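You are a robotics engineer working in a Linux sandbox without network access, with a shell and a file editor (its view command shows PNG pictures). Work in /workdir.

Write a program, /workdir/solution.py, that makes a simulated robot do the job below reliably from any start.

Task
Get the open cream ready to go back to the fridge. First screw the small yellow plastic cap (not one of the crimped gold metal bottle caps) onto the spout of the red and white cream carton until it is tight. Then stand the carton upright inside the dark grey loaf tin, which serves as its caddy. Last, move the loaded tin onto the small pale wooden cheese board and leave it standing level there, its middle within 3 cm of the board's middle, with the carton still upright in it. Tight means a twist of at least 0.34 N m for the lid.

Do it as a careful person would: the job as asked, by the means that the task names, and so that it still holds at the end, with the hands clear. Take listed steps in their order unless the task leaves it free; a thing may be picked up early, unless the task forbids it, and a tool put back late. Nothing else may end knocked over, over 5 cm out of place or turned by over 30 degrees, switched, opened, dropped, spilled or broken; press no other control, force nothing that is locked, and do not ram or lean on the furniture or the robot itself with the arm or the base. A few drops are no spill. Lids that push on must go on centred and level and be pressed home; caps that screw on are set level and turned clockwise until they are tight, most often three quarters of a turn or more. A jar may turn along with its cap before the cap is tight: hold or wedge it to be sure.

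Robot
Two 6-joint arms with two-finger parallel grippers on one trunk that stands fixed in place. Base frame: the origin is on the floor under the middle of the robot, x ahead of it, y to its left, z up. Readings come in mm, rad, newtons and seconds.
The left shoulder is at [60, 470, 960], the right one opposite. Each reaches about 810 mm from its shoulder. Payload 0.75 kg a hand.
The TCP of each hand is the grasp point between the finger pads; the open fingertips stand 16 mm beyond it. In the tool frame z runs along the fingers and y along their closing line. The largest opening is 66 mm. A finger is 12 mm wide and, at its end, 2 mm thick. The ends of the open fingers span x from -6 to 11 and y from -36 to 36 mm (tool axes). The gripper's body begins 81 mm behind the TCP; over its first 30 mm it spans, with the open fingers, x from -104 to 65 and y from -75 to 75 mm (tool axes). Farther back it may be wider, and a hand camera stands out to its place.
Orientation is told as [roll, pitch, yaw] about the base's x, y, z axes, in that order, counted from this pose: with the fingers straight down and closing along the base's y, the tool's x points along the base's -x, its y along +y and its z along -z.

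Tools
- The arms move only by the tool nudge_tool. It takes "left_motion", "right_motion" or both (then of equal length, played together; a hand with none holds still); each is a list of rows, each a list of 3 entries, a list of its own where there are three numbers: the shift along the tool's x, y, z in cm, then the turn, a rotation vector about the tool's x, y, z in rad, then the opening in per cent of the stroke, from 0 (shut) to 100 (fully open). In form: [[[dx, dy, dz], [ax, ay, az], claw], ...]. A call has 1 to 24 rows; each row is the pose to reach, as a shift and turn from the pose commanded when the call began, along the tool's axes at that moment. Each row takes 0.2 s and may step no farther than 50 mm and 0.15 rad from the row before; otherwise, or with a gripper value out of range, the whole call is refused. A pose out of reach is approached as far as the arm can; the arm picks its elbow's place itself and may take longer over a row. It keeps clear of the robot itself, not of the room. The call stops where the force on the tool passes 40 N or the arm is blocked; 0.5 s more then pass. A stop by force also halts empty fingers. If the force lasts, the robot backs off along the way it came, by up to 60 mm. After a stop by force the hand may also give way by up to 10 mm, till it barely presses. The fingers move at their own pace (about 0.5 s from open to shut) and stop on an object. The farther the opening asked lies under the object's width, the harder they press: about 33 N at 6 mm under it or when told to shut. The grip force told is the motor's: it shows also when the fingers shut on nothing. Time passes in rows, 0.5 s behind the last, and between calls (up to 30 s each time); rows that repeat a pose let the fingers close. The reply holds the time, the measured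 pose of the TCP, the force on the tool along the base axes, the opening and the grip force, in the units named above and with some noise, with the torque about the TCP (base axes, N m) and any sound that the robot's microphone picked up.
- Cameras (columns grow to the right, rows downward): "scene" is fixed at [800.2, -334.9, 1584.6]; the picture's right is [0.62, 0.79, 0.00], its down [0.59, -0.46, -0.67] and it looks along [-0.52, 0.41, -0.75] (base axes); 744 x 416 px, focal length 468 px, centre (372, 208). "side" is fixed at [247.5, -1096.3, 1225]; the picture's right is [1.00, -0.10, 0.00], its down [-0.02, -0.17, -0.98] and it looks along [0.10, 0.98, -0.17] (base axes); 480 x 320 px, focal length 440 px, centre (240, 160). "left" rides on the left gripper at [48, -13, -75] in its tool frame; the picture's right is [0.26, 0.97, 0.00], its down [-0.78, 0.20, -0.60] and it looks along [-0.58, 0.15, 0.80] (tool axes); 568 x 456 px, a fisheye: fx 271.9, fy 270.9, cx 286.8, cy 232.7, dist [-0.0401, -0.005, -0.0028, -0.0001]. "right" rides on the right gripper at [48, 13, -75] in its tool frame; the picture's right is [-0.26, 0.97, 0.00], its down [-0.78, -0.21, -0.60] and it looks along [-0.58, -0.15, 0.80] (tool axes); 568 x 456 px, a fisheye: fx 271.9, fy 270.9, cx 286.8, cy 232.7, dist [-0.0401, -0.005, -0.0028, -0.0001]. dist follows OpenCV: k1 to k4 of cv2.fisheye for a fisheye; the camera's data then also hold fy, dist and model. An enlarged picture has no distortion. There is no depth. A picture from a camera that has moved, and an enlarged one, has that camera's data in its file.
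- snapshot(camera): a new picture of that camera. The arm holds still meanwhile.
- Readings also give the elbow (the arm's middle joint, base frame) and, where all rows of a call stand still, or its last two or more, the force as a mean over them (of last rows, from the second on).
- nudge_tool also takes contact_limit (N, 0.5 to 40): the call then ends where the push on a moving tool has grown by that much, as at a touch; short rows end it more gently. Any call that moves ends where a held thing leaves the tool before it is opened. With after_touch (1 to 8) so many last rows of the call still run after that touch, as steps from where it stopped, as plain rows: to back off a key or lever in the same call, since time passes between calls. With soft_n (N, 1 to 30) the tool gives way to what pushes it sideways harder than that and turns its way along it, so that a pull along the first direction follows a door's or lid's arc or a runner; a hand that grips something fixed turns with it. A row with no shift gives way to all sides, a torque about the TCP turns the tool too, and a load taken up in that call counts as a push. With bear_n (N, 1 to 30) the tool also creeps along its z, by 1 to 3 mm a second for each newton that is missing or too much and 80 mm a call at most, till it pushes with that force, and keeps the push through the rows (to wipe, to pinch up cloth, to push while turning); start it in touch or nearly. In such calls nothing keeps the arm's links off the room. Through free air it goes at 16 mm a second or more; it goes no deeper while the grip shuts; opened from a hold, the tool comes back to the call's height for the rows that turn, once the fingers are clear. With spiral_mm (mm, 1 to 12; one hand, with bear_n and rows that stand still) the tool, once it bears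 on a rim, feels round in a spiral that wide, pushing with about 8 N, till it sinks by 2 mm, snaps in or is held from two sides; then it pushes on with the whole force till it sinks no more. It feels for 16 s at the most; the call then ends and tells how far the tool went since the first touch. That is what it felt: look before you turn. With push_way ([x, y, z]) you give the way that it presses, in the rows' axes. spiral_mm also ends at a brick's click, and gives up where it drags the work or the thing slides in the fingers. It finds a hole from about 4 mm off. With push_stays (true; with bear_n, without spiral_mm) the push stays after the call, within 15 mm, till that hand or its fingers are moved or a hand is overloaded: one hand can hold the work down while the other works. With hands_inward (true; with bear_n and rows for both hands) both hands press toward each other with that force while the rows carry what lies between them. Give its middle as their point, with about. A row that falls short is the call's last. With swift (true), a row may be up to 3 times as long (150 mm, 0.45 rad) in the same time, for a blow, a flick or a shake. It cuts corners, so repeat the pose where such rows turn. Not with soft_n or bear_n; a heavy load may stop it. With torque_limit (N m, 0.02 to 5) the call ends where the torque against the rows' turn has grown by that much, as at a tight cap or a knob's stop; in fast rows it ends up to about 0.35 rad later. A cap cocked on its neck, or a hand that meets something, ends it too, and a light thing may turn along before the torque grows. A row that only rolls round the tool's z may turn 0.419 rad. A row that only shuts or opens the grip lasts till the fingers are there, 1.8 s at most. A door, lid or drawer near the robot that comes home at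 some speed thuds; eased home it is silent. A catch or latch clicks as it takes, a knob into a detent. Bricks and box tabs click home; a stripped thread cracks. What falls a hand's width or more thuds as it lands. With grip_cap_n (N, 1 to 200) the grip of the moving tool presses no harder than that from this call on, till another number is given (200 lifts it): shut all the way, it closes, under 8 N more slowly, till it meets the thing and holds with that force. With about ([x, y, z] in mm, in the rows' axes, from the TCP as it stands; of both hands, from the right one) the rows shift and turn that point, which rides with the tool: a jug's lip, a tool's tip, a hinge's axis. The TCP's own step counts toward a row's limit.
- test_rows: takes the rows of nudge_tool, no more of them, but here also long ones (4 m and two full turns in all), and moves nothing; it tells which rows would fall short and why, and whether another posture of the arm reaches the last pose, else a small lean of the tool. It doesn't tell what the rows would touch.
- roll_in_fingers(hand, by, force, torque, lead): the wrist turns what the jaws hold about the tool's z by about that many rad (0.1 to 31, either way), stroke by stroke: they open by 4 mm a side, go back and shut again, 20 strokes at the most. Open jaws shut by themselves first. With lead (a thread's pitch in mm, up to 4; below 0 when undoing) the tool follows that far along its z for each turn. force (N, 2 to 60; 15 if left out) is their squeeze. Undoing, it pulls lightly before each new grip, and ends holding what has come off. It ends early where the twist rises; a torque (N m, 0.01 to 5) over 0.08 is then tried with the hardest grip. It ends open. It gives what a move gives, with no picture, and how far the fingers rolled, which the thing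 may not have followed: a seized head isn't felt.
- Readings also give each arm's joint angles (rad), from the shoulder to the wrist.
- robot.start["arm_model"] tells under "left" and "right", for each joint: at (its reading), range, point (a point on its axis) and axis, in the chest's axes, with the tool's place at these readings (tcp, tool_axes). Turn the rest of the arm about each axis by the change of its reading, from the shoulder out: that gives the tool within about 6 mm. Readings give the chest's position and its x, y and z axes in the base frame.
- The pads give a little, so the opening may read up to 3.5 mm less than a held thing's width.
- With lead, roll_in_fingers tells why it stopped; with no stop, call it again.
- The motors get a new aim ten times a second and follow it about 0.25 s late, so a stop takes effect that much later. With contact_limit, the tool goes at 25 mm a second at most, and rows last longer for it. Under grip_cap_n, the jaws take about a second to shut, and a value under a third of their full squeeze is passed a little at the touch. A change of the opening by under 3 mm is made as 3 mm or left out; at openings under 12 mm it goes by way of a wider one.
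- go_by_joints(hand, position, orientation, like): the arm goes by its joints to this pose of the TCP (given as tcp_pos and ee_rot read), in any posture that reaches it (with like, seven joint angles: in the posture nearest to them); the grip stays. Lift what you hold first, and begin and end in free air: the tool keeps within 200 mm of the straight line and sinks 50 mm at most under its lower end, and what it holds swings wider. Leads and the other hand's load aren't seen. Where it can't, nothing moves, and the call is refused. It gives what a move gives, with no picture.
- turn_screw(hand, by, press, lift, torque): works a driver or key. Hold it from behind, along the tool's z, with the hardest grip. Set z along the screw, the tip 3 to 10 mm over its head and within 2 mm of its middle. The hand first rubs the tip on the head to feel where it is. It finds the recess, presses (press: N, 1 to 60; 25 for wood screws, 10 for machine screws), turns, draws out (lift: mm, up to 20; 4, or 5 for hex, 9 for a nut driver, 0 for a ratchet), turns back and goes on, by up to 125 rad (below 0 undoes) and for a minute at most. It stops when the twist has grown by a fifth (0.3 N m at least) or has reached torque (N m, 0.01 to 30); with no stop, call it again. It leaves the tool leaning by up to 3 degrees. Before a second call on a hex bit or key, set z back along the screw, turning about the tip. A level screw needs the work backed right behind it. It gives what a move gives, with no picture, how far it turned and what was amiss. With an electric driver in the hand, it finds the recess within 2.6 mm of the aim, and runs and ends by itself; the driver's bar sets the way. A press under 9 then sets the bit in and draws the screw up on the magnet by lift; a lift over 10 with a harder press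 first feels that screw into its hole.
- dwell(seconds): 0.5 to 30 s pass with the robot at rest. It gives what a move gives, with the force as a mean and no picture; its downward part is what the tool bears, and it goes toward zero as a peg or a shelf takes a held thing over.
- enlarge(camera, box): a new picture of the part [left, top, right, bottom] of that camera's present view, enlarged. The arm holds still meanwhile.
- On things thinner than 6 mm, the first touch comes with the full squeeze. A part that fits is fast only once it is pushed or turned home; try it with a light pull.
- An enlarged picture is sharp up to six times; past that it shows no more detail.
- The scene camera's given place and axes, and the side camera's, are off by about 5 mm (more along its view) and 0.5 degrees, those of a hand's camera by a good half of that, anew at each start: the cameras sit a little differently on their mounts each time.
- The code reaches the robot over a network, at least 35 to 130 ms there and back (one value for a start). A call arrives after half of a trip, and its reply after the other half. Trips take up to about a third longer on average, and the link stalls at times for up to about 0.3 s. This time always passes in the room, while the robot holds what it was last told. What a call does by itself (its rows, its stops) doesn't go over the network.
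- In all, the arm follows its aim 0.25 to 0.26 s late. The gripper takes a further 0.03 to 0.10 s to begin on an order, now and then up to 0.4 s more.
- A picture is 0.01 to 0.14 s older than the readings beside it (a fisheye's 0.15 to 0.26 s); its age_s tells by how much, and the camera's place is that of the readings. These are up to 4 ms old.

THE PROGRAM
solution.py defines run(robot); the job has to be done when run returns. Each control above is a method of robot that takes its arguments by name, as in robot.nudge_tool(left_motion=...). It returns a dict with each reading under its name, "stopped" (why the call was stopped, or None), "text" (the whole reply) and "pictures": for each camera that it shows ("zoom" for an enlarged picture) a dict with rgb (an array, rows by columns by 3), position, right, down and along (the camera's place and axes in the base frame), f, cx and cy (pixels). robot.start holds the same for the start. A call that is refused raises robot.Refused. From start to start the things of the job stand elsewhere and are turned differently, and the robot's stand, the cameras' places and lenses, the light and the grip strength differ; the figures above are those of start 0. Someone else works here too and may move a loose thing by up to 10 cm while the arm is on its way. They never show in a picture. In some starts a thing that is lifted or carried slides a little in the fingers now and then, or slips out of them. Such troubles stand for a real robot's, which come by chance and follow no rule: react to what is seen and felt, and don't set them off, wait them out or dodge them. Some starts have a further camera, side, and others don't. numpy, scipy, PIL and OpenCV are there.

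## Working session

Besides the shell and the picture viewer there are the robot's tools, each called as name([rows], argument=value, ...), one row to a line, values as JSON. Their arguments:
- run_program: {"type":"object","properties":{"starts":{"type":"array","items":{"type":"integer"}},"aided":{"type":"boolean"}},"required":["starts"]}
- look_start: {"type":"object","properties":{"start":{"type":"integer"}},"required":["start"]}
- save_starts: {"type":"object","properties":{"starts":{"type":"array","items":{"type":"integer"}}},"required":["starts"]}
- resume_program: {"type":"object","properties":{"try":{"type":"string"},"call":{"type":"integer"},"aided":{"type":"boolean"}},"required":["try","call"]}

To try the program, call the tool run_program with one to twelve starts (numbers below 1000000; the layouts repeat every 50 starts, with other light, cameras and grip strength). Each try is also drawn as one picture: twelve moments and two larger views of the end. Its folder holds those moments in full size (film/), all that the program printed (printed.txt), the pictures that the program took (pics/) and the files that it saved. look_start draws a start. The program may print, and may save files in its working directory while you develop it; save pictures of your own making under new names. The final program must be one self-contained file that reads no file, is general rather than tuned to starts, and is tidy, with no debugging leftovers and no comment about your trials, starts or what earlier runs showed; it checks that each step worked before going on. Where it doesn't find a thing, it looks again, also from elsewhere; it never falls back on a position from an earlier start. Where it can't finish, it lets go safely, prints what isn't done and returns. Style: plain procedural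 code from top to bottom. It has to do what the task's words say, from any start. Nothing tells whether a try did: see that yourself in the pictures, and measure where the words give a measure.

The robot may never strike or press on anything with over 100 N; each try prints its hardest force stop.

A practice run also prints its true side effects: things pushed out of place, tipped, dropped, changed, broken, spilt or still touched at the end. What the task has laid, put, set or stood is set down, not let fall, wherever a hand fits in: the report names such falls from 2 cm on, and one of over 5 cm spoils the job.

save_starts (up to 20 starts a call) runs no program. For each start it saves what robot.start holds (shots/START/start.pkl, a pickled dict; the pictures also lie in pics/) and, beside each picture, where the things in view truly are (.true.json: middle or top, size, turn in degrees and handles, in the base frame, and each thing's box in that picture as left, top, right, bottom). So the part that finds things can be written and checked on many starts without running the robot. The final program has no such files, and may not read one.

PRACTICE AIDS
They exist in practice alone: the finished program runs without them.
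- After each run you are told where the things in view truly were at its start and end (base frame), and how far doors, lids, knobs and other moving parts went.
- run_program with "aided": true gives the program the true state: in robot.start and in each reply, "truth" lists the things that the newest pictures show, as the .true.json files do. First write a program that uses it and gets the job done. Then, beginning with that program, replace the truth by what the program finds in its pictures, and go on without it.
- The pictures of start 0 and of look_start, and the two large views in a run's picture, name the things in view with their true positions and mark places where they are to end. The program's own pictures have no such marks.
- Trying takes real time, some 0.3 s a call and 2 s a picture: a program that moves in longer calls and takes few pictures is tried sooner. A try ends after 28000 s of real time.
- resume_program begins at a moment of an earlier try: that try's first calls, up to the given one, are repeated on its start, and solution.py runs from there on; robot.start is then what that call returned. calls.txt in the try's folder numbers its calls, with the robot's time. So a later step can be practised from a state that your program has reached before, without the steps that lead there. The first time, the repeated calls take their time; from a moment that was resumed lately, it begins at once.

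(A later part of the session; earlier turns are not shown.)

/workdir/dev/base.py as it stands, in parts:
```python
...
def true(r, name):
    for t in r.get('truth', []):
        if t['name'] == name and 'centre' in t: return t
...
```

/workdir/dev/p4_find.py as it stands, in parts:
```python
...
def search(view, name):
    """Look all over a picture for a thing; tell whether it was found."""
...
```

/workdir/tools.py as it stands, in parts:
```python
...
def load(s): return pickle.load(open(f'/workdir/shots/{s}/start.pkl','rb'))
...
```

```bash
cd /workdir; grep -v "seen scene\|line up\|   turn" runs/032_start2/trace.txt | cut -c1-210 | head -150
```

```text
[135 #80] left None [ 176.1  291.1 1072.4] 65.90
[135 #80] right None [ 171.  -290.5 1069.8] 65.90
[135 #82] raise False left [388.5 160.  860. ] -66.85
[144 #85]   seen left fallen carton [410.1  36.8] -67 q0.52 e[-0.9  7.8] board [525.4 -50.5] 90 q0.80 e[0.4 2.5]
[146 #87]   seen left fallen carton [410.   36.8] -67 q0.47 e[-1.   7.8] board [525.4 -50.7] 90 q0.79 e[0.4 2.3]
[149 #88] close on fallen carton miss [ 1.5 -0.1 -1.5]
[150 #89] gripped l p [409.9  37.3 891. ] F [-2.9  3.1 -0.2] M [-0.32, -0.25, 0.16] o 54.00 g 12.90 q5 -142.21 
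[150 #89]    TRUE fallen carton [410, 29, 888] y-71 t91
[152 #90] lifted l p [410.3  37.4 919.1] F [ 8.8 -7.5 -4.3] M [0.21, 0.34, -0.11] o 54.00 g 13.80 q5 -145.48 
[152 #90]    TRUE fallen carton [411, 29, 916] y-32 t90
[155 #91] over [388.3 160.4 906.9] l p [389.8 160.4 908.1] F [ 7.2 -2.8 -3.3] M [0.0, 0.37, -0.13] o 54.00 g 13.40 q5 -119.30 
[155 #91]    TRUE cap [418, 94, 905] y-156 t90 carton [391, 153, 905] y146 t90 tin [373, -174, 895] y90 t0 board [525, -53, 872] y90 t0
[157 #92] low l p [387.5 158.9 905.7] F [2.2 0.1 5.1] M [0.16, 0.31, -0.27] o 54.00 g 13.90 q5 -118.85 
[157 #92]    TRUE fallen carton [389, 152, 902] y-176 t90
[159 #93] down [388.3 160.4 890.9] goal [388.5 160.  860. ] l p [389.6 160.9 891.3] F [ 2.8 -2.1  1.2] M [-0.24, 0.32, -0.2] o 54.00 g 14.10 q5 -114.17 
[159 #93]    TRUE fallen carton [391, 154, 888] y-110 t91
[161 #94] let go l p [389.3 160.8 891.3] F [-3.4  0.5 -0.4] M [0.04, -0.34, 0.12] o 65.90 g 0.10 q5 -114.12 
[161 #94]    TRUE fallen carton [391, 154, 888] y-72 t91
[164 #96]   seen left fallen carton [389.7 160.8] -67 q0.55 e[-1.3  6.8]
[164 #96] raise True left [389.7 160.8 860. ] -87.11
[171 #99]   seen left fallen carton [390.2 159.8] -66 q0.51 e[-0.8  5.8] board [525.8 -50.8] 90 q0.80 e[0.8 2.2]
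[173 #101]   seen left fallen carton [390.4 159.7] -66 q0.50 e[-0.6  5.7] board [525.6 -50.8] 90 q0.84 e[0.6 2.2]
[176 #102] close on fallen carton miss [ 0.1 -1.2  0.1]
[177 #103] gripped l p [397.6 145.3 893. ] F [ 9.2 -8.4  1.2] M [0.23, 0.11, -0.03] o 53.70 g 12.80 q5 21.65 
[177 #103]    TRUE fallen carton [391, 154, 888] y-53 t91
[180 #104] lifted l p [396.5 146.4 947.1] F [ 6.4 -6.2 -2.4] M [0.04, 0.09, 0.0] o 53.70 g 13.40 q5 22.22 
[180 #104]    TRUE carton [390, 155, 942] y-52 t91
[180 #105]   load carton 0.14 moved [0. 0. 0.] [0. 0. 0.] tilt [ 23.1 -52.4]
[188 #107] over [389.4 166.9 952.2] l p [390.8 166.2 961.2] F [-1.6  2.4 -2.3] M [-0.15, -0.03, -0.15] o 53.70 g 12.80 q5 144.84 
[188 #107]    TRUE cap [389, 162, 1013] y-176 t1 carton [390, 161, 948] y94 t1 tin [373, -174, 895] y90 t0 board [525, -53, 872] y90 t0
[190 #108] low l p [390.2 167.2 951.8] F [ 3.5 -1.1  2.9] M [0.02, 0.01, -0.16] o 53.70 g 12.30 q5 145.77 
[190 #108]    TRUE carton [389, 162, 939] y93 t1
[192 #109] down [389.4 166.9 936.2] goal [389.7 160.8 860. ] l p [388.9 168.4 939.4] F [-3.8  4.3  5. ] M [-0.44, 0.11, -0.4] o 54.00 g 13.00 q5 148.18 
[192 #109]    TRUE carton [388, 163, 927] y93 t0
[193 #110] let go l p [385.8 167.8 936.8] F [-5.4  2.7  4.5] M [-0.38, 0.05, -0.1] o 65.90 g 0.00 q5 148.80 
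[193 #110]    TRUE carton [388, 163, 926] y93 t0
[196 #113] as it is -0.68
[196 #113] spot 1.50 [363.5 146.  860. ]
[202 #115]   seen left carton [387.8 172.7] 20 q0.43 e[1.8 0.7] tin [ 372.8 -170.8] 90 q0.69 e[-0.2  3.2] board [525.7 -50.7] 90 q0.71 e[0.7 2.3]
[204 #117]   seen left carton [387.9 172.7] 21 q0.41 e[1.9 0.7] tin [ 372.8 -171.1] 90 q0.70 e[-0.2  2.9] board [525.7 -50.5] 90 q0.76 e[0.7 2.5]
[206 #118] close on carton miss [ 0.3  0.3 -0.6]
[208 #119] gripped l p [388.4 170.6 955.4] F [ 5.8 -6.4  1.2] M [0.18, 0.02, -0.01] o 53.70 g 13.20 q5 28.49 
[208 #119]    TRUE carton [386, 172, 927] y111 t0
[209 #120] lifted l p [388.1 171.6 966.2] F [-2.   0.9 -6.1] M [-0.01, -0.19, 0.02] o 53.70 g 13.30 q5 28.48 
[209 #120]    TRUE carton [385, 174, 937] y111 t1
[209 #121]   load carton 0.51 moved [-3.1 -0.8  0.6] [ 0.8 -1.1 -0.1] tilt [1.  0.8]
[212 #122] over [363.8 144.8 971.9] l p [364.3 145.1 972. ] F [-3.8  4.6 -5.5] M [0.15, -0.02, 0.03] o 53.70 g 13.10 q5 2.28 
[212 #122]    TRUE cap [361, 145, 1008] y-137 t1 carton [361, 147, 943] y132 t1 tin [373, -174, 895] y90 t0 board [525, -53, 872] y90 t0
[214 #123] low l p [363.6 143.4 969.7] F [ 8.2 -8.8  2.6] M [0.35, 0.17, 0.02] o 53.70 g 13.60 q5 2.29 
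[214 #123]    TRUE carton [360, 145, 941] y132 t1
[216 #124] down [363.8 144.8 955.9] goal [363.5 146.  860. ] l p [365.2 144.8 955.1] F [ 0.5 -0.1  0.5] M [-0.25, -0.21, 0.01] o 53.70 g 13.00 q5 2.31 
[216 #124]    TRUE carton [362, 146, 927] y132 t1
[217 #125] let go l p [365.2 144.8 955.1] F [ 0.5 -1.4 -0.6] M [-0.08, -0.15, 0.02] o 65.90 g 0.10 q5 2.31 
[217 #125]    TRUE carton [362, 147, 926] y132 t0
[219 #126] as it is 1.50
[229 #130]   seen right carton [365.1 149. ] 42 q0.48 e[3.1 2. ] board [524.5 -51. ] 90 q0.61 e[-0.5  2. ]
[231 #132]   seen right carton [365.  149.1] 42 q0.35 e[3.  2.1]
[234 #133] close on carton miss [ 3.  -1.7 -2.2]
[235 #134] gripped r p [352.8 136.6 946.7] F [ 0.6  1.2 -0.3] M [-0.06, 0.01, -0.03] o 53.70 g 12.80 q5 -71.24 
[235 #134]    TRUE carton [362, 146, 927] y132 t1
[235 #135]   load carton 0.39 moved [-0.4 -2.9  2.8] [0.2 0.3 1.6] tilt [ 0.7 -0.8]
[235 #136] STOPPED stopped in row 15 (right hand): the held thing left the tool; the commanded pose is now the measured one
[239 #136] TROUBLE the carton is not in the right hand
[239 #136]    TRUE cap [466, 35, 916] y-137 t77 carton [423, 81, 902] y133 t77 tin [373, -174, 895] y90 t0 board [525, -53, 872] y90 t0
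[250 #142] raise False left [387.8 160.  860. ] -58.01
[255 #144]   seen left board [524.8 -51.6] 90 q0.68 e[-0.2  1.4]
[258 #146]   seen left board [524.8 -51.7] 90 q0.76 e[-0.2  1.3]
[258 #148]   seen right tin [ 374.5 -170.4] 90 q0.49 e[1.5 3.6] board [526.1 -51.7] 90 q0.49 e[1.1 1.3]
[267 #151]   seen right tin [ 374.3 -171.1] 90 q0.70 e[1.3 2.9] board [526.4 -51.4] 90 q0.54 e[1.4 1.6]
[267 #151]   seen right fallen carton [426.7  96.9] -36 q0.51 e[ 3.7 15.9]
[271 #152] raise False left [389.3 160.  860. ] -36.09
[274 #154]   seen left board [526.2 -51.3] 90 q0.58 e[1.2 1.7]
[278 #156]   seen left board [526.2 -51.4] 90 q0.59 e[1.2 1.6]
[278 #158]   seen right tin [ 374.6 -170.6] 90 q0.48 e[1.6 3.4] board [526.4 -52. ] 90 q0.51 e[1.4 1. ]
[287 #161]   seen right fallen carton [426.9  96.9] -37 q0.50 e[ 3.9 15.9] tin [ 374.3 -171.3] 90 q0.70 e[1.3 2.7] board [526.3 -51.6] 90 q0.54 e[1.3 1.4]
[294 #165]   seen left board [526.3 -51.7] 90 q0.47 e[1.3 1.3]
[298 #167]   seen left board [526.2 -51.7] 90 q0.53 e[1.2 1.3]
[298 #169]   seen right fallen carton [427.3 111.9] -29 q0.52 e[ 4.3 30.9] tin [ 374.8 -170.6] 90 q0.46 e[1.8 3.4] board [526.3 -52.5] 90 q0.58 e[1.3 0.5]
[298 #169] raise False left [389.8 160.  860. ] -29.34
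[303 #171]   seen left board [526.5 -52.3] 90 q0.47 e[1.5 0.7]
[306 #173]   seen left board [526.4 -52.4] 90 q0.50 e[1.4 0.6]
[306 #175]   seen right fallen carton [427.  111.6] -28 q0.47 e[ 4.  30.6] board [526.3 -52.4] 90 q0.54 e[1.3 0.6]
[315 #180]   seen left board [526.3 -52.3] 90 q0.43 e[1.3 0.7]
[315 #182]   seen right fallen carton [427.1 111.5] -27 q0.45 e[ 4.1 30.5] tin [ 374.7 -170.7] 90 q0.48 e[1.7 3.3] board [526.6 -52.5] 90 q0.55 e[1.6 0.5]
[323 #184] close on fallen carton miss [13.4  9.9 26.6]
[324 #185] gripped l p [426.  101.7 923.1] F [-2.8 -2.4 19. ] M [-0.2, 0.48, -0.14] o 65.60 g 12.40 q5 -22.60 
[324 #185]    TRUE fallen carton [441, 74, 893] y-141 t92
[324 #185] TROUBLE the fallen carton is not in the left hand
[324 #185]    TRUE cap [479, 22, 890] y-146 t92 carton [441, 74, 893] y-141 t92 tin [373, -174, 895] y90 t0 board [546, -63, 872] y81 t0
[329 #190] raise False left [389.7 160.  860. ] -57.89
[336 #192]   seen left fallen carton [446.8  95.5] -59 q0.58 e[-0.2  5.5] board [547.  -61.3] 80 q0.68 e[1.  1.7]
[338 #194]   seen left fallen carton [447.   95.4] -59 q0.53 e[0.  5.4] board [546.8 -61.2] 80 q0.64 e[0.8 1.8]
[341 #195] close on fallen carton miss [-0.1 -0.4 -2.5]
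[342 #196] gripped l p [447.9  94.4 890.8] F [ 1.2 -1.5  0.6] M [-0.09, -0.27, -0.01] o 54.00 g 12.90 q5 20.28 
[342 #196]    TRUE fallen carton [448, 90, 888] y-52 t91
[344 #197] lifted l p [448.1  94.3 916.7] F [ 7.  -7.6 -2.6] M [0.37, 0.22, -0.08] o 54.00 g 12.70 q5 19.65 
[344 #197]    TRUE fallen carton [448, 90, 914] y-44 t91
[347 #198] over [390.  159.5 906.6] l p [390.9 158.8 905.6] F [ 8.  -8.3 -2.6] M [0.25, 0.17, -0.03] o 54.00 g 13.10 q5 22.59 
[347 #198]    TRUE cap [425, 100, 902] y-148 t90 carton [390, 155, 902] y-8 t90 tin [373, -174, 895] y90 t0 board [546, -63, 872] y81 t0
[349 #199] low l p [389.8 159.3 902.6] F [ 3.4 -2.4  3.4] M [0.24, 0.4, -0.04] o 54.00 g 12.20 q5 22.06 
[349 #199]    TRUE fallen carton [389, 155, 899] y-101 t90
[351 #200] down [390.  159.5 890.6] goal [389.7 160.  860. ] l p [390.5 160.5 890.9] F [-2.7  1.9 -2.2] M [-0.24, -0.46, -0.02] o 54.00 g 13.00 q5 23.44 
[351 #200]    TRUE fallen carton [390, 156, 888] y-50 t91
[352 #201] let go l p [390.7 161.2 890.9] F [-5.8  5.4 -3.3] M [-0.26, -0.24, 0.05] o 65.90 g 0.00 q5 22.81 
[352 #201]    TRUE fallen carton [390, 156, 888] y-63 t91
[354 #203]   seen left fallen carton [390.2 160.9] -58 q0.51 e[0.2 4.9] board [546.6 -61. ] 81 q0.72 e[0.6 2. ]
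[354 #203] raise True left [390.2 160.9 860. ] -78.00
[356 #205]   seen left fallen carton [389.9 161.3] -58 q0.53 e[-0.1  5.3] board [547.1 -61.4] 81 q0.72 e[1.1 1.6]
[358 #207]   seen left fallen carton [390.  161.1] -58 q0.54 e[0.  5.1] board [547.1 -61.2] 81 q0.78 e[1.1 1.8]
[362 #208] close on fallen carton miss [ 1.2 -0.5  1.8]
[363 #209] gripped l p [399.5 146.7 894.5] F [ 3.7 -3.7  1. ] M [0.23, 0.11, -0.04] o 53.70 g 12.80 q5 14.18 
[363 #209]    TRUE fallen carton [390, 156, 888] y-62 t91
[366 #210] lifted l p [399.1 146.7 949. ] F [-4.7  3.  -8.7] M [-0.07, -0.21, 0.04] o 53.70 g 13.60 q5 14.81 
[366 #210]    TRUE carton [389, 157, 942] y115 t88
[366 #211]   load carton 0.20 moved [0. 0. 0.] [0. 0. 0.] tilt [ 30.2 -48.7]
[373 #213] over [388.6 168.3 953.6] l p [391.  168.2 960.8] F [ 0.3  1.1 -3. ] M [0.02, -0.07, -0.11] o 53.70 g 14.50 q5 150.58 
[373 #213]    TRUE cap [388, 166, 1010] y-166 t5 carton [390, 161, 946] y103 t5 tin [373, -174, 895] y90 t0 board [546, -63, 872] y81 t0
[375 #214] low l p [388.6 169.5 949.6] F [-5.5  0.7  4.3] M [0.41, 0.08, 0.07] o 53.70 g 14.10 q5 151.00 
[375 #214]    TRUE carton [387, 163, 934] y102 t3
[378 #215] down [388.6 168.3 937.6] goal [390.2 160.9 860. ] l p [388.  166.6 942.1] F [-5.1  0.1  4.2] M [-0.22, 0.06, 0.06] o 53.70 g 13.70 q5 154.19 
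[378 #215]    TRUE carton [387, 160, 927] y102 t1
[379 #216] let go l p [387.7 166.7 942. ] F [-0.1 -0.9 -1.7] M [-0.2, -0.03, 0.01] o 65.90 g 0.10 q5 154.15 
[379 #216]    TRUE carton [388, 159, 926] y102 t0
[381 #219] as it is -1.33
[381 #219] spot 1.50 [364.7 146.  860. ]
[388 #221]   seen left carton [389.6 158.9] -78 q0.42 e[ 1.6 -0.1] tin [ 374.  -171.3] 90 q0.74 e[1.  2.7] board [547.8 -61.8] 81 q0.68 e[1.8 1.2]
[390 #223]   seen left carton [389.6 159. ] -78 q0.42 e[ 1.6 -0. ] board [547.8 -61.7] 81 q0.75 e[1.8 1.3]
[393 #224] close on carton miss [-1.6  1.5 -0.4]
[394 #225] gripped l p [388.5 159.8 955.6] F [ 6.7 -5.4  3. ] M [0.19, 0.1, -0.02] o 53.70 g 13.70 q5 126.18 
[394 #225]    TRUE carton [388, 159, 927] y101 t0
[395 #226] lifted l p [387.4 160.5 967. ] F [ 5.7 -5.1 -3.2] M [0.14, 0.0, -0.01] o 53.70 g 13.30 q5 126.28 
[395 #226]    TRUE carton [387, 160, 938] y101 t1
[395 #227]   load carton 0.50 moved [-1.5  1.   1. ] [-0.1 -0.5 -0. ] tilt [ 0.8 -0.3]
[398 #228] over [364.3 146.8 972.6] l p [365.1 145.5 969.7] F [ 3.3 -3.  -3.9] M [-0.21, -0.27, 0.01] o 53.70 g 13.20 q5 92.17 
[398 #228]    TRUE cap [364, 146, 1005] y-137 t1 carton [364, 146, 941] y132 t1 tin [373, -174, 895] y90 t0 board [546, -63, 872] y81 t0
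[400 #229] low l p [364.8 146.  970.3] F [ 14.2 -15.8  -1.3] M [0.36, 0.26, 0.03] o 53.70 g 13.70 q5 92.45 
[400 #229]    TRUE carton [364, 147, 941] y132 t0
[403 #230] down [364.3 146.8 956.6] goal [364.7 146.  860. ] l p [366.1 148.1 955.7] F [ 0.3  2.9 -1.9] M [-0.4, -0.33, -0.04] o 53.70 g 13.70 q5 92.50 
[403 #230]    TRUE carton [365, 149, 927] y132 t0
[404 #231] let go l p [365.4 147.7 955.6] F [ 8.1 -7.3  3.8] M [0.22, 0.23, -0.05] o 65.60 g 0.00 q5 92.40 
[404 #231]    TRUE carton [365, 149, 926] y132 t0
[406 #232] as it is 1.50
[417 #236]   seen right carton [368.7 151.4] -47 q0.41 e[3.7 2.4] board [547.1 -61.3] 81 q0.46 e[1.1 1.7]
[420 #238]   seen right carton [368.9 151.4] -48 q0.34 e[3.9 2.4] board [547.  -61.1] 81 q0.51 e[1.  1.9]
[423 #239] close on carton miss [ 3.1 -0.2 -2. ]
[424 #240] gripped r p [356.5 139.7 946.8] F [-2.5 -4.1 -0.4] M [-0.08, -0.2, -0.21] o 53.70 g 13.00 q5 -72.60 
[424 #240]    TRUE carton [365, 149, 927] y132 t0
[424 #241]   load carton 0.41 moved [-0.2 -1.9  2.4] [-0.4  0.7  1. ] tilt [ 0.3 -0.6]
[424 #242] STOPPED stopped in row 14 (right hand): the held thing left the tool; the commanded pose is now the measured one
[428 #242] TROUBLE the carton is not in the right hand
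```

View /workdir/runs/032_start2/film.png

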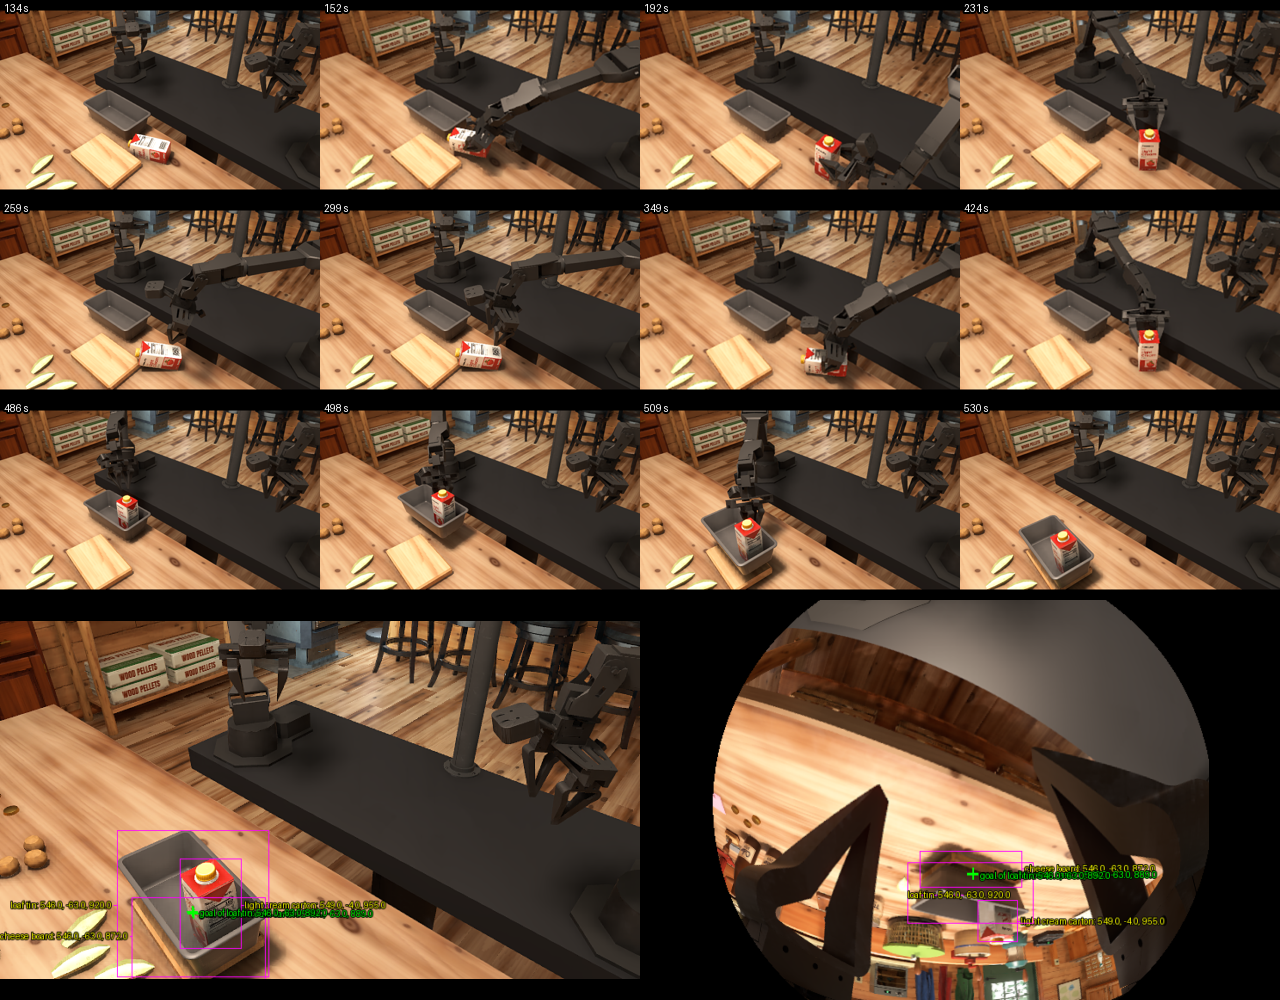

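```bash
cd /workdir; grep -v "seen scene\|line up\|   turn" runs/032_start2/trace.txt | cut -c1-210 | sed -n '151,215p'; cat dev/t30.py; python3 dev/t30.py 2>&1 | tail -50 | cut -c1-220
```

```text
[428 #242]    TRUE cap [366, 146, 991] y-143 t0 carton [366, 146, 926] y127 t0 tin [373, -174, 895] y90 t0 board [546, -63, 872] y81 t0
[439 #248] as it is 1.45
[446 #251]   seen right carton [366.5 146.5] -51 q0.43 e[0.5 0.5]
[448 #253]   seen right carton [366.9 146.8] -52 q0.33 e[0.9 0.8] board [546.2 -60.6] 81 q0.54 e[0.2 2.4]
[452 #254] close on carton miss [ 1.8 -0.7 -1.2]
[453 #255] gripped r p [353.4 136.1 948.8] F [ 0.   0.5 -0.6] M [0.01, -0.24, -0.34] o 53.70 g 12.20 q5 -74.59 
[453 #255]    TRUE carton [366, 146, 927] y127 t0
[453 #256]   load carton 0.49 moved [-0.6 -0.9  4. ] [-0.4  1.   0.3] tilt [-0.5 -0.7]
[456 #257] lifted r p [ 354.6  137.1 1031. ] F [ 2.7 11.5 -3.4] M [-0.14, 0.09, -0.42] o 53.70 g 14.10 q5 -96.08 
[456 #257]    TRUE carton [367, 147, 1008] y127 t2
[456 #258]   load carton 0.59 moved [ 0.1 -0.1  0.4] [-0.   0.2  0.1] tilt [-1.9  0. ]
[462 #259] over [ 354.7 -115.6 1040.4] r p [ 354.4 -114.  1045.3] F [ 1.2  0.9 -4.4] M [0.07, 0.14, 0.2] o 53.50 g 13.80 q5 -68.10 
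[462 #259]    TRUE cap [371, -115, 1083] y-179 t1 carton [370, -115, 1018] y90 t1 tin [373, -174, 895] y90 t0 board [546, -63, 872] y81 t0
[462 #260]   load carton 0.63 moved [-4.4  0.1  0.7] [-0.3 -0.7  0. ] tilt [ 0.1 -0.4]
[466 #262] low r p [ 354.2 -114.7  974. ] F [0.7 3.1 3.9] M [-0.08, -0.05, -0.32] o 53.50 g 13.40 q5 -53.62 
[466 #262]    TRUE carton [370, -115, 947] y90 t1
[469 #263] down [ 354.4 -116.   958.5] goal [ 374.2 -115.   864. ] r p [ 352.6 -115.2  958.1] F [0.6 4.8 1.4] M [-0.02, -0.25, 0.1] o 53.50 g 13.70 q5 -51.70 
[469 #263]    TRUE carton [368, -115, 931] y90 t1
[470 #264] let go r p [ 351.9 -116.6  956.1] F [1.2 4.1 1.2] M [-0.11, -0.19, -0.08] o 65.90 g 0.10 q5 -51.62 
[470 #264]    TRUE carton [366, -115, 930] y90 t0
[472 #266]   seen right carton [ 369.1 -111.4] -90 q0.47 e[3.1 3.6] tin [ 374.5 -171.5] 90 q0.72 e[1.5 2.5] board [546.4 -60.5] 81 q0.63 e[0.4 2.5]
[472 #266] tin grasp right [ 0.3 54.2 49.6] [ 47.1  -1.4 128.4  15.   21.9 119.9]
[486 #271]   seen right tin [ 374.2 -171.3] 90 q0.60 e[1.2 2.7] carton [ 368.7 -111.2] -90 q0.52 e[2.7 3.8]
[488 #274]   seen right tin [ 374.1 -170.7] 90 q0.62 e[1.1 3.3] carton [ 368.6 -111.4] -90 q0.46 e[2.6 3.6]
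[491 #275] close on tin miss [-0.8  0.5 -0.4]
[492 #276] gripped r p [ 319.1 -169.   909.6] F [-1.2  0.3 -0.4] M [-0.02, -0.26, -0.19] o 4.30 g 27.40 q5 120.83 
[492 #276]    TRUE tin [373, -174, 895] y90 t0
[494 #277] lifted r p [ 319.9 -166.6  923.4] F [ 3.6  6.4 -8.4] M [-0.25, 0.32, 0.06] o 4.30 g 28.00 q5 122.86 
[494 #277]    TRUE tin [373, -172, 908] y90 t1 carton [367, -113, 944] y90 t1
[496 #279] over [ 318.9 -165.9  956.6] r p [ 319.4 -165.5  955.2] F [ 3.2  5.1 -7.9] M [-0.42, 0.49, 0.06] o 4.30 g 28.30 q5 128.58 
[496 #279]    TRUE cap [366, -111, 1040] y-179 t0 carton [366, -111, 976] y90 t0 tin [373, -171, 941] y90 t0 board [546, -63, 872] y81 t0
[498 #281] over [ 349.3 -145.7  956.6] r p [ 349.5 -147.   957.6] F [ -3.   -5.1 -10.5] M [0.03, 0.23, -0.01] o 4.30 g 28.40 q5 130.34 
[498 #281]    TRUE cap [398, -94, 1043] y179 t0 carton [398, -94, 978] y89 t0 tin [403, -154, 943] y88 t0 board [546, -63, 872] y81 t0
[500 #283] over [ 379.3 -127.1  956.6] r p [ 378.8 -126.4  956.6] F [-1.8 -0.2 -6.7] M [-0.4, 0.45, 0.05] o 4.60 g 28.20 q5 131.30 
[500 #283]    TRUE cap [429, -71, 1039] y178 t2 carton [429, -74, 974] y87 t2 tin [432, -135, 941] y87 t2 board [546, -63, 872] y81 t0
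[503 #285] over [ 408.8 -106.7  956.6] r p [ 408.6 -106.   957.4] F [-0.8 -0.8 -6. ] M [-0.43, 0.57, 0.05] o 4.60 g 28.70 q5 133.24 
[503 #285]    TRUE cap [460, -52, 1040] y176 t2 carton [460, -55, 976] y85 t2 tin [462, -116, 942] y85 t2 board [546, -63, 872] y81 t0
[506 #287] over [438.9 -86.3 956.6] r p [438.5 -85.9 955.1] F [ 0.8 -0.6 -6.3] M [-0.41, 0.61, 0.04] o 4.60 g 28.10 q5 135.31 
[506 #287]    TRUE cap [492, -32, 1038] y175 t3 carton [491, -35, 973] y84 t3 tin [491, -97, 940] y84 t3 board [546, -63, 872] y81 t0
[509 #289] over [468.8 -66.8 956.6] r p [469.2 -65.8 956.4] F [-7.  -8.4 -7.6] M [-0.18, 0.52, -0.02] o 4.60 g 27.80 q5 136.70 
[509 #289]    TRUE cap [523, -14, 1039] y174 t2 carton [523, -17, 975] y83 t2 tin [521, -78, 942] y83 t2 board [546, -63, 872] y81 t0
[512 #291] over [493.9 -50.8 956.6] r p [494.1 -51.3 954.4] F [ 0.4  1.2 -4.8] M [-0.39, 0.59, 0.05] o 4.60 g 28.10 q5 138.57 
[512 #291]    TRUE cap [549, 0, 1037] y172 t3 carton [549, -3, 973] y82 t3 tin [546, -64, 940] y81 t3 board [546, -63, 872] y81 t0
[515 #293] low r p [493.7 -48.8 945.1] F [3.7 4.  0.9] M [-0.43, 0.62, 0.01] o 4.60 g 27.90 q5 137.71 
[515 #293]    TRUE tin [546, -61, 931] y82 t2 carton [548, 0, 964] y82 t2
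[518 #294] down [493.9 -50.8 934.6] goal [547.2 -61.  885. ] r p [494.2 -51.2 934.3] F [14.1 14.4  5.3] M [-0.34, 0.53, -0.19] o 4.60 g 28.30 q5 138.39 
[518 #294]    TRUE tin [546, -63, 920] y81 t0 carton [549, -4, 956] y81 t0
[518 #295] let go r p [493.3 -52.6 932. ] F [8.3 7.5 2.6] M [0.11, 0.07, -0.08] o 34.60 g 0.00 q5 137.96 
[518 #295]    TRUE tin [546, -63, 920] y81 t0 carton [549, -4, 955] y81 t0
[529 #301] REAL {'snapshot': 177, 'nudge_tool': 1575} cpu 55.68
import sys; sys.path.insert(0,'/workdir'); sys.path.insert(0,'/workdir/dev')
from ov import *
np.set_printoptions(precision=1,suppress=True,linewidth=200)
for run in sys.argv[1:]:
    L=getlog(run)
    for i,e in enumerate(L):
        if 'left the tool' in str(e['r'].get('stopped')):
            print(run,e['n'],e['r']['stopped'][:200], '|',[l for l in e['r']['text'].split('\n') if 'sound' in l or 'thud' in l])
            h='right' if 'right_motion' in e['kw'] else 'left'
            pr=[x['r'] for x in L[:i] if 'left_opening' in x['r']][-1]; S.state['reply']=pr; p0,R0=S.read_pose(h)
            print('  from',p0,'open',pr[h+'_opening'],pr[h+'_grasp_force'],'to',e['r'][h+'_tcp_pos'],e['r'][h+'_opening'],e['r'][h+'_grasp_force'])
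            print('  rows',[tuple(int(v) for v in R0@(10*np.array(r[0]))) for r in e['kw'][h+'_motion']])
            for x in L[i-1:i+3]:
                t=S.truth_of(x['r'],'carton')
                if t: print('  ',x['n'],t['centre'],t['yaw'],t['tilt'])
```

```bash
cd /workdir; ls runs | tr '\n' ' '; echo; python3 dev/t30.py $(for d in runs/*; do if [ -f $d/trace.txt ] && grep -q "left the tool" $d/trace.txt; then basename $d; fi; done) 2>&1 | cut -c1-420 | head -90; echo; grep -h "load carton" runs/030_*/trace.txt runs/026_*/trace.txt | awk '{print}' | python3 -c "
import sys,re,numpy as np
for l in sys.stdin:
    m=re.search(r'moved \[(.*?)\]',l); v=np.array(m.group(1).split(),float)
    if np.linalg.norm(v)>5: print(l[:140].rstrip())
"
```

```text
002_start0 003_start0 004_start0 004_start2 004_start5 004_start7 005_start2 006_start12 007_start12 008_start12 009_start12 010_start12 011_start12 012_start14 013_start14 014_start12 015_start0 016_start12 017_start0 017_start12 017_start5 018_start12 019_start12 020_start0 020_start14 020_start2 021_start2 022_start2 023_start0 023_start1 023_start10 023_start11 023_start13 023_start3 023_start4 023_start5 023_start6 023_start7 023_start8 023_start9 024_start10 025_start10 026_start0 026_start12 026_start13 026_start14 026_start15 026_start16 026_start17 026_start18 026_start19 026_start2 026_start3 026_start9 027_start2 028_start13 029_start13 030_start12 030_start13 030_start16 030_start17 030_start18 030_start19 030_start2 030_start51 030_start55 030_start56 030_start58 030_start60 031_start2 032_start2 
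005_start2 13 stopped in row 20 (left hand): the held thing left the tool; the commanded pose is now the measured one | ['heard: thud']
  from [ 421.6  209.7 1040.1] open 26.2 13.0 to [411.8, 168.3, 1032.7] 1.1 0.0
  rows [(0, -5, -12), (0, -7, -12), (-1, -9, -12), (0, -12, -12), (-1, -14, -13), (-1, -16, -13), (-2, -18, -13), (-3, -20, -13), (-3, -22, -14), (-4, -24, -14), (-4, -26, -14), (-5, -28, -14), (-5, -31, -15), (-6, -33, -15), (-5, -33, -15), (-6, -35, -15), (-6, -37, -15), (-7, -39, -16), (-8, -41, -16), (-8, -43, -16), (-10, -44, -16), (-11, -46, -17)]
   12 [411.0, 125.0, 926.0] 130.0 0
   13 [411.0, 125.0, 926.0] 130.0 0
   14 [411.0, 125.0, 926.0] 130.0 0
   15 [411.0, 125.0, 926.0] 130.0 0
026_start13 207 stopped in row 7 (right hand): the held thing left the tool; the commanded pose is now the measured one | []
  from [308.4  83.7 958.9] open 53.5 13.1 to [310.4, 77.9, 1047.7] 34.7 0.1
  rows [(1, 0, 18), (1, 0, 37), (2, 0, 57), (3, -1, 76), (3, -1, 86), (6, -13, 82), (6, -32, 82), (7, -51, 81), (8, -70, 81), (9, -89, 81), (10, -108, 80), (11, -127, 80), (12, -146, 80), (13, -165, 80), (14, -184, 79), (15, -204, 77), (15, -214, 77), (15, -214, 77), (15, -209, 73)]
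   206 [330.0, 81.0, 941.0] 16.0 1
   207 [331.0, 81.0, 926.0] 17.0 0
   208 [331.0, 81.0, 926.0] 17.0 0
   209 [331.0, 81.0, 926.0] 17.0 0
026_start15 76 stopped in row 6 (right hand): the held thing left the tool; the commanded pose is now the measured one | []
  from [370.  105.  956.8] open 53.6 15.2 to [369.3, 103.7, 1038.1] 21.4 0.1
  rows [(1, 0, 13), (0, 0, 29), (0, 0, 44), (0, -1, 60), (0, -1, 75), (0, -1, 83), (0, -13, 80), (0, -32, 80), (-1, -52, 81), (0, -73, 81), (0, -93, 81), (-2, -112, 82), (-3, -132, 82), (-4, -152, 80), (-5, -162, 80), (-5, -162, 80), (-6, -157, 74)]
   75 [354.0, 135.0, 935.0] 112.0 2
   76 [359.0, 130.0, 926.0] 104.0 0
   77 [359.0, 130.0, 926.0] 104.0 0
   78 [359.0, 130.0, 926.0] 104.0 0
026_start18 82 stopped in row 8 (right hand): the held thing left the tool; the commanded pose is now the measured one | ['heard: thud, thud']
  from [348.   78.6 959. ] open 53.7 15.7 to [347.2, 50.6, 1042.7] 24.1 0.1
  rows [(0, 1, 15), (0, 0, 31), (0, 0, 47), (0, 0, 63), (0, 0, 79), (1, -1, 86), (-1, -12, 81), (-1, -32, 82), (-1, -52, 82), (-1, -72, 82), (-1, -91, 82), (-1, -111, 83), (-2, -131, 83), (-2, -151, 83), (-2, -170, 83), (-2, -190, 84), (0, -212, 84), (0, -231, 84), (0, -241, 84), (0, -241, 84), (0, -236, 80)]
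   81 [347.0, 94.0, 936.0] -132.0 1
   82 [310.0, 198.0, 32.0] -18.0 91
   83 [327.0, 192.0, 28.0] 65.0 91
   84 [327.0, 192.0, 28.0] 65.0 91
026_start2 78 stopped in row 9 (right hand): the held thing left the tool; the commanded pose is now the measured one | []
  from [341.1 128.7 953.5] open 53.7 13.8 to [341.8, 82.9, 1043.5] 7.8 0.0
  rows [(1, 0, 14), (2, 0, 31), (2, -1, 48), (3, -1, 65), (4, -2, 82), (4, -2, 91), (4, -13, 86), (1, -31, 86), (1, -50, 85), (1, -69, 85), (1, -88, 85), (5, -109, 85), (5, -128, 85), (5, -147, 85), (4, -167, 83), (4, -187, 83), (4, -206, 83), (4, -225, 82), (4, -235, 82), (4, -235, 82), (3, -230, 77)]
   77 [371.0, 121.0, 933.0] 119.0 1
   78 [411.0, 29.0, 888.0] -71.0 91
   79 [411.0, 29.0, 888.0] -71.0 91
   80 [411.0, 29.0, 888.0] -71.0 91
027_start2 78 stopped in row 15 (right hand): the held thing left the tool; the commanded pose is now the measured one | []
  from [340.6 129.2 954.3] open 53.7 13.4 to [343.2, 123.9, 1042.9] 36.2 0.1
  rows [(0, 1, 9), (1, 0, 16), (1, 0, 23), (2, 0, 30), (2, 0, 37), (2, 0, 44), (2, 0, 51), (3, -1, 59), (3, -1, 66), (3, -1, 73), (3, -1, 80), (4, -2, 87), (4, -2, 90), (4, -7, 86), (3, -13, 85), (1, -19, 85), (1, -26, 85), (1, -32, 85), (1, -39, 85), (1, -46, 85), (1, -52, 85), (1, -59, 85), (1, -66, 85), (1, -73, 85)]
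   77 [370.0, 122.0, 933.0] 119.0 1
   78 [373.0, 119.0, 926.0] 119.0 0
032_start2 136 stopped in row 15 (right hand): the held thing left the tool; the commanded pose is now the measured one | []
  from [330.3 147.5 948.9] open 53.7 12.8 to [331.5, 146.6, 1040.9] 24.3 0.1
  rows [(0, 1, 17), (0, 1, 25), (0, 1, 33), (0, 1, 42), (0, 1, 50), (1, 0, 59), (1, 0, 68), (1, 0, 76), (1, 0, 84), (1, 0, 93), (1, 0, 101), (1, -1, 110), (2, -1, 114), (2, -1, 114), (1, 0, 100)]
   135 [362.0, 146.0, 927.0] 132.0 1
   136 [423.0, 81.0, 902.0] 133.0 77
   137 [423.0, 81.0, 902.0] 133.0 77
   138 [423.0, 81.0, 902.0] 133.0 77
032_start2 242 stopped in row 14 (right hand): the held thing left the tool; the commanded pose is now the measured one | []
  from [333.8 150.  948.6] open 53.7 13.0 to [336.4, 150.0, 1043.8] 10.3 0.1
  rows [(0, 1, 17), (0, 2, 25), (0, 2, 34), (0, 1, 42), (2, 0, 51), (2, 0, 59), (2, 0, 68), (2, 0, 76), (2, 0, 84), (2, 0, 93), (2, 0, 101), (2, 0, 110), (2, -1, 114), (2, -1, 114), (2, 0, 100)]
   241 [365.0, 149.0, 927.0] 132.0 0
   242 [366.0, 146.0, 926.0] 127.0 0
   243 [366.0, 146.0, 926.0] 127.0 0
   244 [366.0, 146.0, 926.0] 127.0 0

[122 #69]   load carton 0.53 moved [-10.5   1.3   3.1] [-0.3 -0.7 -0.9] tilt [-0.5  0.5]
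[50 #30]   load carton 0.31 moved [-5.   0.2 -0.2] [ 0.3 -0.9  0. ] tilt [-1.3 -1. ]
[58 #34]   load carton 0.49 moved [ 6.4 -1.4 16.4] [ 1.3  0.3 -0.1] tilt [1.2 0. ]
[84 #48]   load carton 0.54 moved [ 1.1 -2.1  4.9] [-0.2  1.7  1.2] tilt [-0.9 -1.3]
[141 #84]   load carton 0.60 moved [-4.  -0.5  3. ] [0.2 0.7 0.3] tilt [-1.4 -0.2]
[28 #16]   load carton 0.34 moved [-0.4  1.3  6.5] [-0.2 -0.1  0.5] tilt [-0.9 -0.8]
[162 #96]   load carton 0.56 moved [-5.8  1.6  3.6] [-0.9 -0.1 -1. ] tilt [-0.7  0.8]
```

```bash
cd /workdir; for d in runs/00[2-9]* runs/01* runs/02[0-2]*; do echo "$d: $(grep -o "grip_cap_n[=:][^,)]*" $d/solution.py | sort | uniq -c | tr '\n' ' ' | tr -s ' ') $(grep -o 'SQUEEZE = .*' $d/solution.py)"; done; ls runs/032_start2; grep -il "crush\|dent\|spoil" runs/*/*.txt | head
```

```text
runs/002_start0:  
runs/003_start0:  
runs/004_start0:  
runs/004_start2:  
runs/004_start5:  
runs/004_start7:  
runs/005_start2:  1 grip_cap_n=15  
runs/006_start12:  1 grip_cap_n=15  
runs/007_start12:  1 grip_cap_n=40  
runs/008_start12:  1 grip_cap_n=12 1 grip_cap_n=200  
runs/009_start12:  1 grip_cap_n=12 1 grip_cap_n=200  
runs/010_start12:  
runs/011_start12:  
runs/012_start14:  
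runs/013_start14:  1 grip_cap_n=14 1 grip_cap_n=f  
runs/014_start12:  
runs/015_start0:  
runs/016_start12:  1 grip_cap_n=15  
runs/017_start0:  
runs/017_start12:  
runs/017_start5:  
runs/018_start12:  1 grip_cap_n=SQUEEZE[name]  SQUEEZE = {"cap": 200, "carton": 15, "tin": 200}
runs/019_start12:  1 grip_cap_n=SQUEEZE[name]  SQUEEZE = {"cap": 200, "carton": 15, "tin": 200}
runs/020_start0:  1 grip_cap_n=SQUEEZE[name]  SQUEEZE = {"cap": 200, "carton": 15, "tin": 200}
runs/020_start14:  1 grip_cap_n=SQUEEZE[name]  SQUEEZE = {"cap": 200, "carton": 15, "tin": 200}
runs/020_start2:  1 grip_cap_n=SQUEEZE[name]  SQUEEZE = {"cap": 200, "carton": 15, "tin": 200}
runs/021_start2:  1 grip_cap_n=SQUEEZE[name]  SQUEEZE = {"cap": 200, "carton": 15, "tin": 200}
runs/022_start2:  1 grip_cap_n=SQUEEZE[name]  SQUEEZE = {"cap": 200, "carton": 15, "tin": 200}
calls.txt
film
film.png
log.pkl
pics
printed.txt
solution.py
trace.txt
```

```bash
cd /workdir; python3 - <<'E'
import json,glob
for s in range(20):
    t=json.load(open(glob.glob(f'shots/{s}/pics/*scene*.true.json')[0]))
    t=t if isinstance(t,list) else t.get('things',t)
    d={x['name']:x for x in t}
    print(s,{k[:6]:[int(v) for v in x['centre'][:2]] for k,x in d.items() if 'centre' in x})
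E
grep -h "gripped r" runs/030_*/trace.txt | grep "o 5[0-9]" | cut -c1-70
```

```text
0 {'light ': [491, 131], 'loaf t': [359, -64], 'cheese': [525, -41], 'lid': [420, 219], 'butter': [650, 79]}
1 {'light ': [492, 52], 'loaf t': [350, -200], 'cheese': [494, -140], 'kitche': [670, 620], 'lid': [389, 120], 'endive': [669, -225], 'butter': [619, -20]}
2 {'light ': [411, 125], 'loaf t': [373, -174], 'cheese': [525, -53], 'lid': [420, 207], 'butter': [650, 67]}
3 {'light ': [502, 252], 'loaf t': [374, -36], 'cheese': [525, 7], 'lid': [420, 267]}
4 {'light ': [538, 126], 'loaf t': [355, -58], 'cheese': [525, -114], 'kitche': [670, 620], 'lid': [420, 146]}
5 {'light ': [354, 127], 'loaf t': [403, -257], 'cheese': [554, -90], 'lid': [449, 170]}
6 {'light ': [421, 172], 'loaf t': [432, -30], 'cheese': [575, -26], 'lid': [470, 234]}
7 {'light ': [335, 162], 'loaf t': [364, -156], 'cheese': [525, -108], 'lid': [420, 152], 'butter': [650, 12]}
8 {'light ': [520, 33], 'loaf t': [398, -92], 'cheese': [552, -140], 'kitche': [670, 620], 'lid': [447, 120]}
9 {'light ': [532, 307], 'loaf t': [376, 116], 'cheese': [525, 38], 'lid': [420, 298], 'endive': [670, 20]}
10 {'light ': [362, 175], 'loaf t': [369, 3], 'cheese': [525, -70], 'lid': [420, 190], 'butter': [650, 50]}
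11 {'light ': [336, 63], 'loaf t': [356, -189], 'cheese': [525, -78], 'lid': [420, 182], 'butter': [650, 42]}
12 {'light ': [393, 64], 'loaf t': [347, -123], 'cheese': [525, -10], 'lid': [420, 250], 'butter': [650, 110]}
13 {'light ': [438, 99], 'loaf t': [349, -192], 'cheese': [498, -90], 'kitche': [670, 670], 'lid': [393, 170]}
14 {'light ': [335, 43], 'loaf t': [355, -142], 'cheese': [525, -66], 'lid': [420, 194], 'endive': [670, -84]}
15 {'light ': [392, 126], 'loaf t': [360, -82], 'cheese': [525, -39], 'lid': [420, 221]}
16 {'light ': [517, 284], 'loaf t': [377, -51], 'cheese': [525, 33], 'lid': [420, 293], 'butter': [650, 153], 'endive': [670, 15]}
17 {'light ': [496, 109], 'loaf t': [354, -233], 'cheese': [525, -62], 'kitche': [670, 670]}
18 {'light ': [503, 216], 'loaf t': [359, -208], 'cheese': [525, -91], 'kitche': [670, 620], 'lid': [420, 169]}
19 {'light ': [544, 23], 'loaf t': [396, -180], 'cheese': [541, -140], 'lid': [436, 120], 'kitche': [720, 620]}
[54 #29] gripped r p [324.9 113.  950.3] F [-1.1 -9.1  0.3] M [-0.07, 
[180 #104] gripped r p [308.1 115.2 950.3] F [-2.1 -4.7 -0.4] M [0.01,
[54 #29] gripped r p [321.7  76.3 946. ] F [ 0.8 -1.9 -0.1] M [-0.06, 
[57 #29] gripped r p [356.5 177.5 946.8] F [-0.5 -0.3  0.1] M [0.0, -0
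[54 #29] gripped r p [330.2 112.8 945.5] F [-0.2 -3.8  0.6] M [-0.03, 
[56 #29] gripped r p [334.9  78.6 947.9] F [-1.3 -0.8  0.1] M [0.04, -
[51 #29] gripped r p [356.4 115.9 947.6] F [ 1.4 -0.7 -0.1] M [0.02, -
[79 #43] gripped r p [323.  100.3 945.9] F [-1.2 -7.6  0.9] M [-0.02, 
[53 #29] gripped r p [337.7 111.1 947.2] F [ -2.4 -11.1  -0.3] M [0.15
[87 #47] gripped r p [409.1 137.8 948.6] F [-0.5 -2.7  0. ] M [0.17, -
[82 #44] gripped r p [373.4 130.  950.3] F [-0.3 -5.5  1.1] M [0.01, 0
[84 #47] gripped r p [349.3  98.6 946.5] F [-0.4 -6.3 -0.9] M [-0.06, 
```

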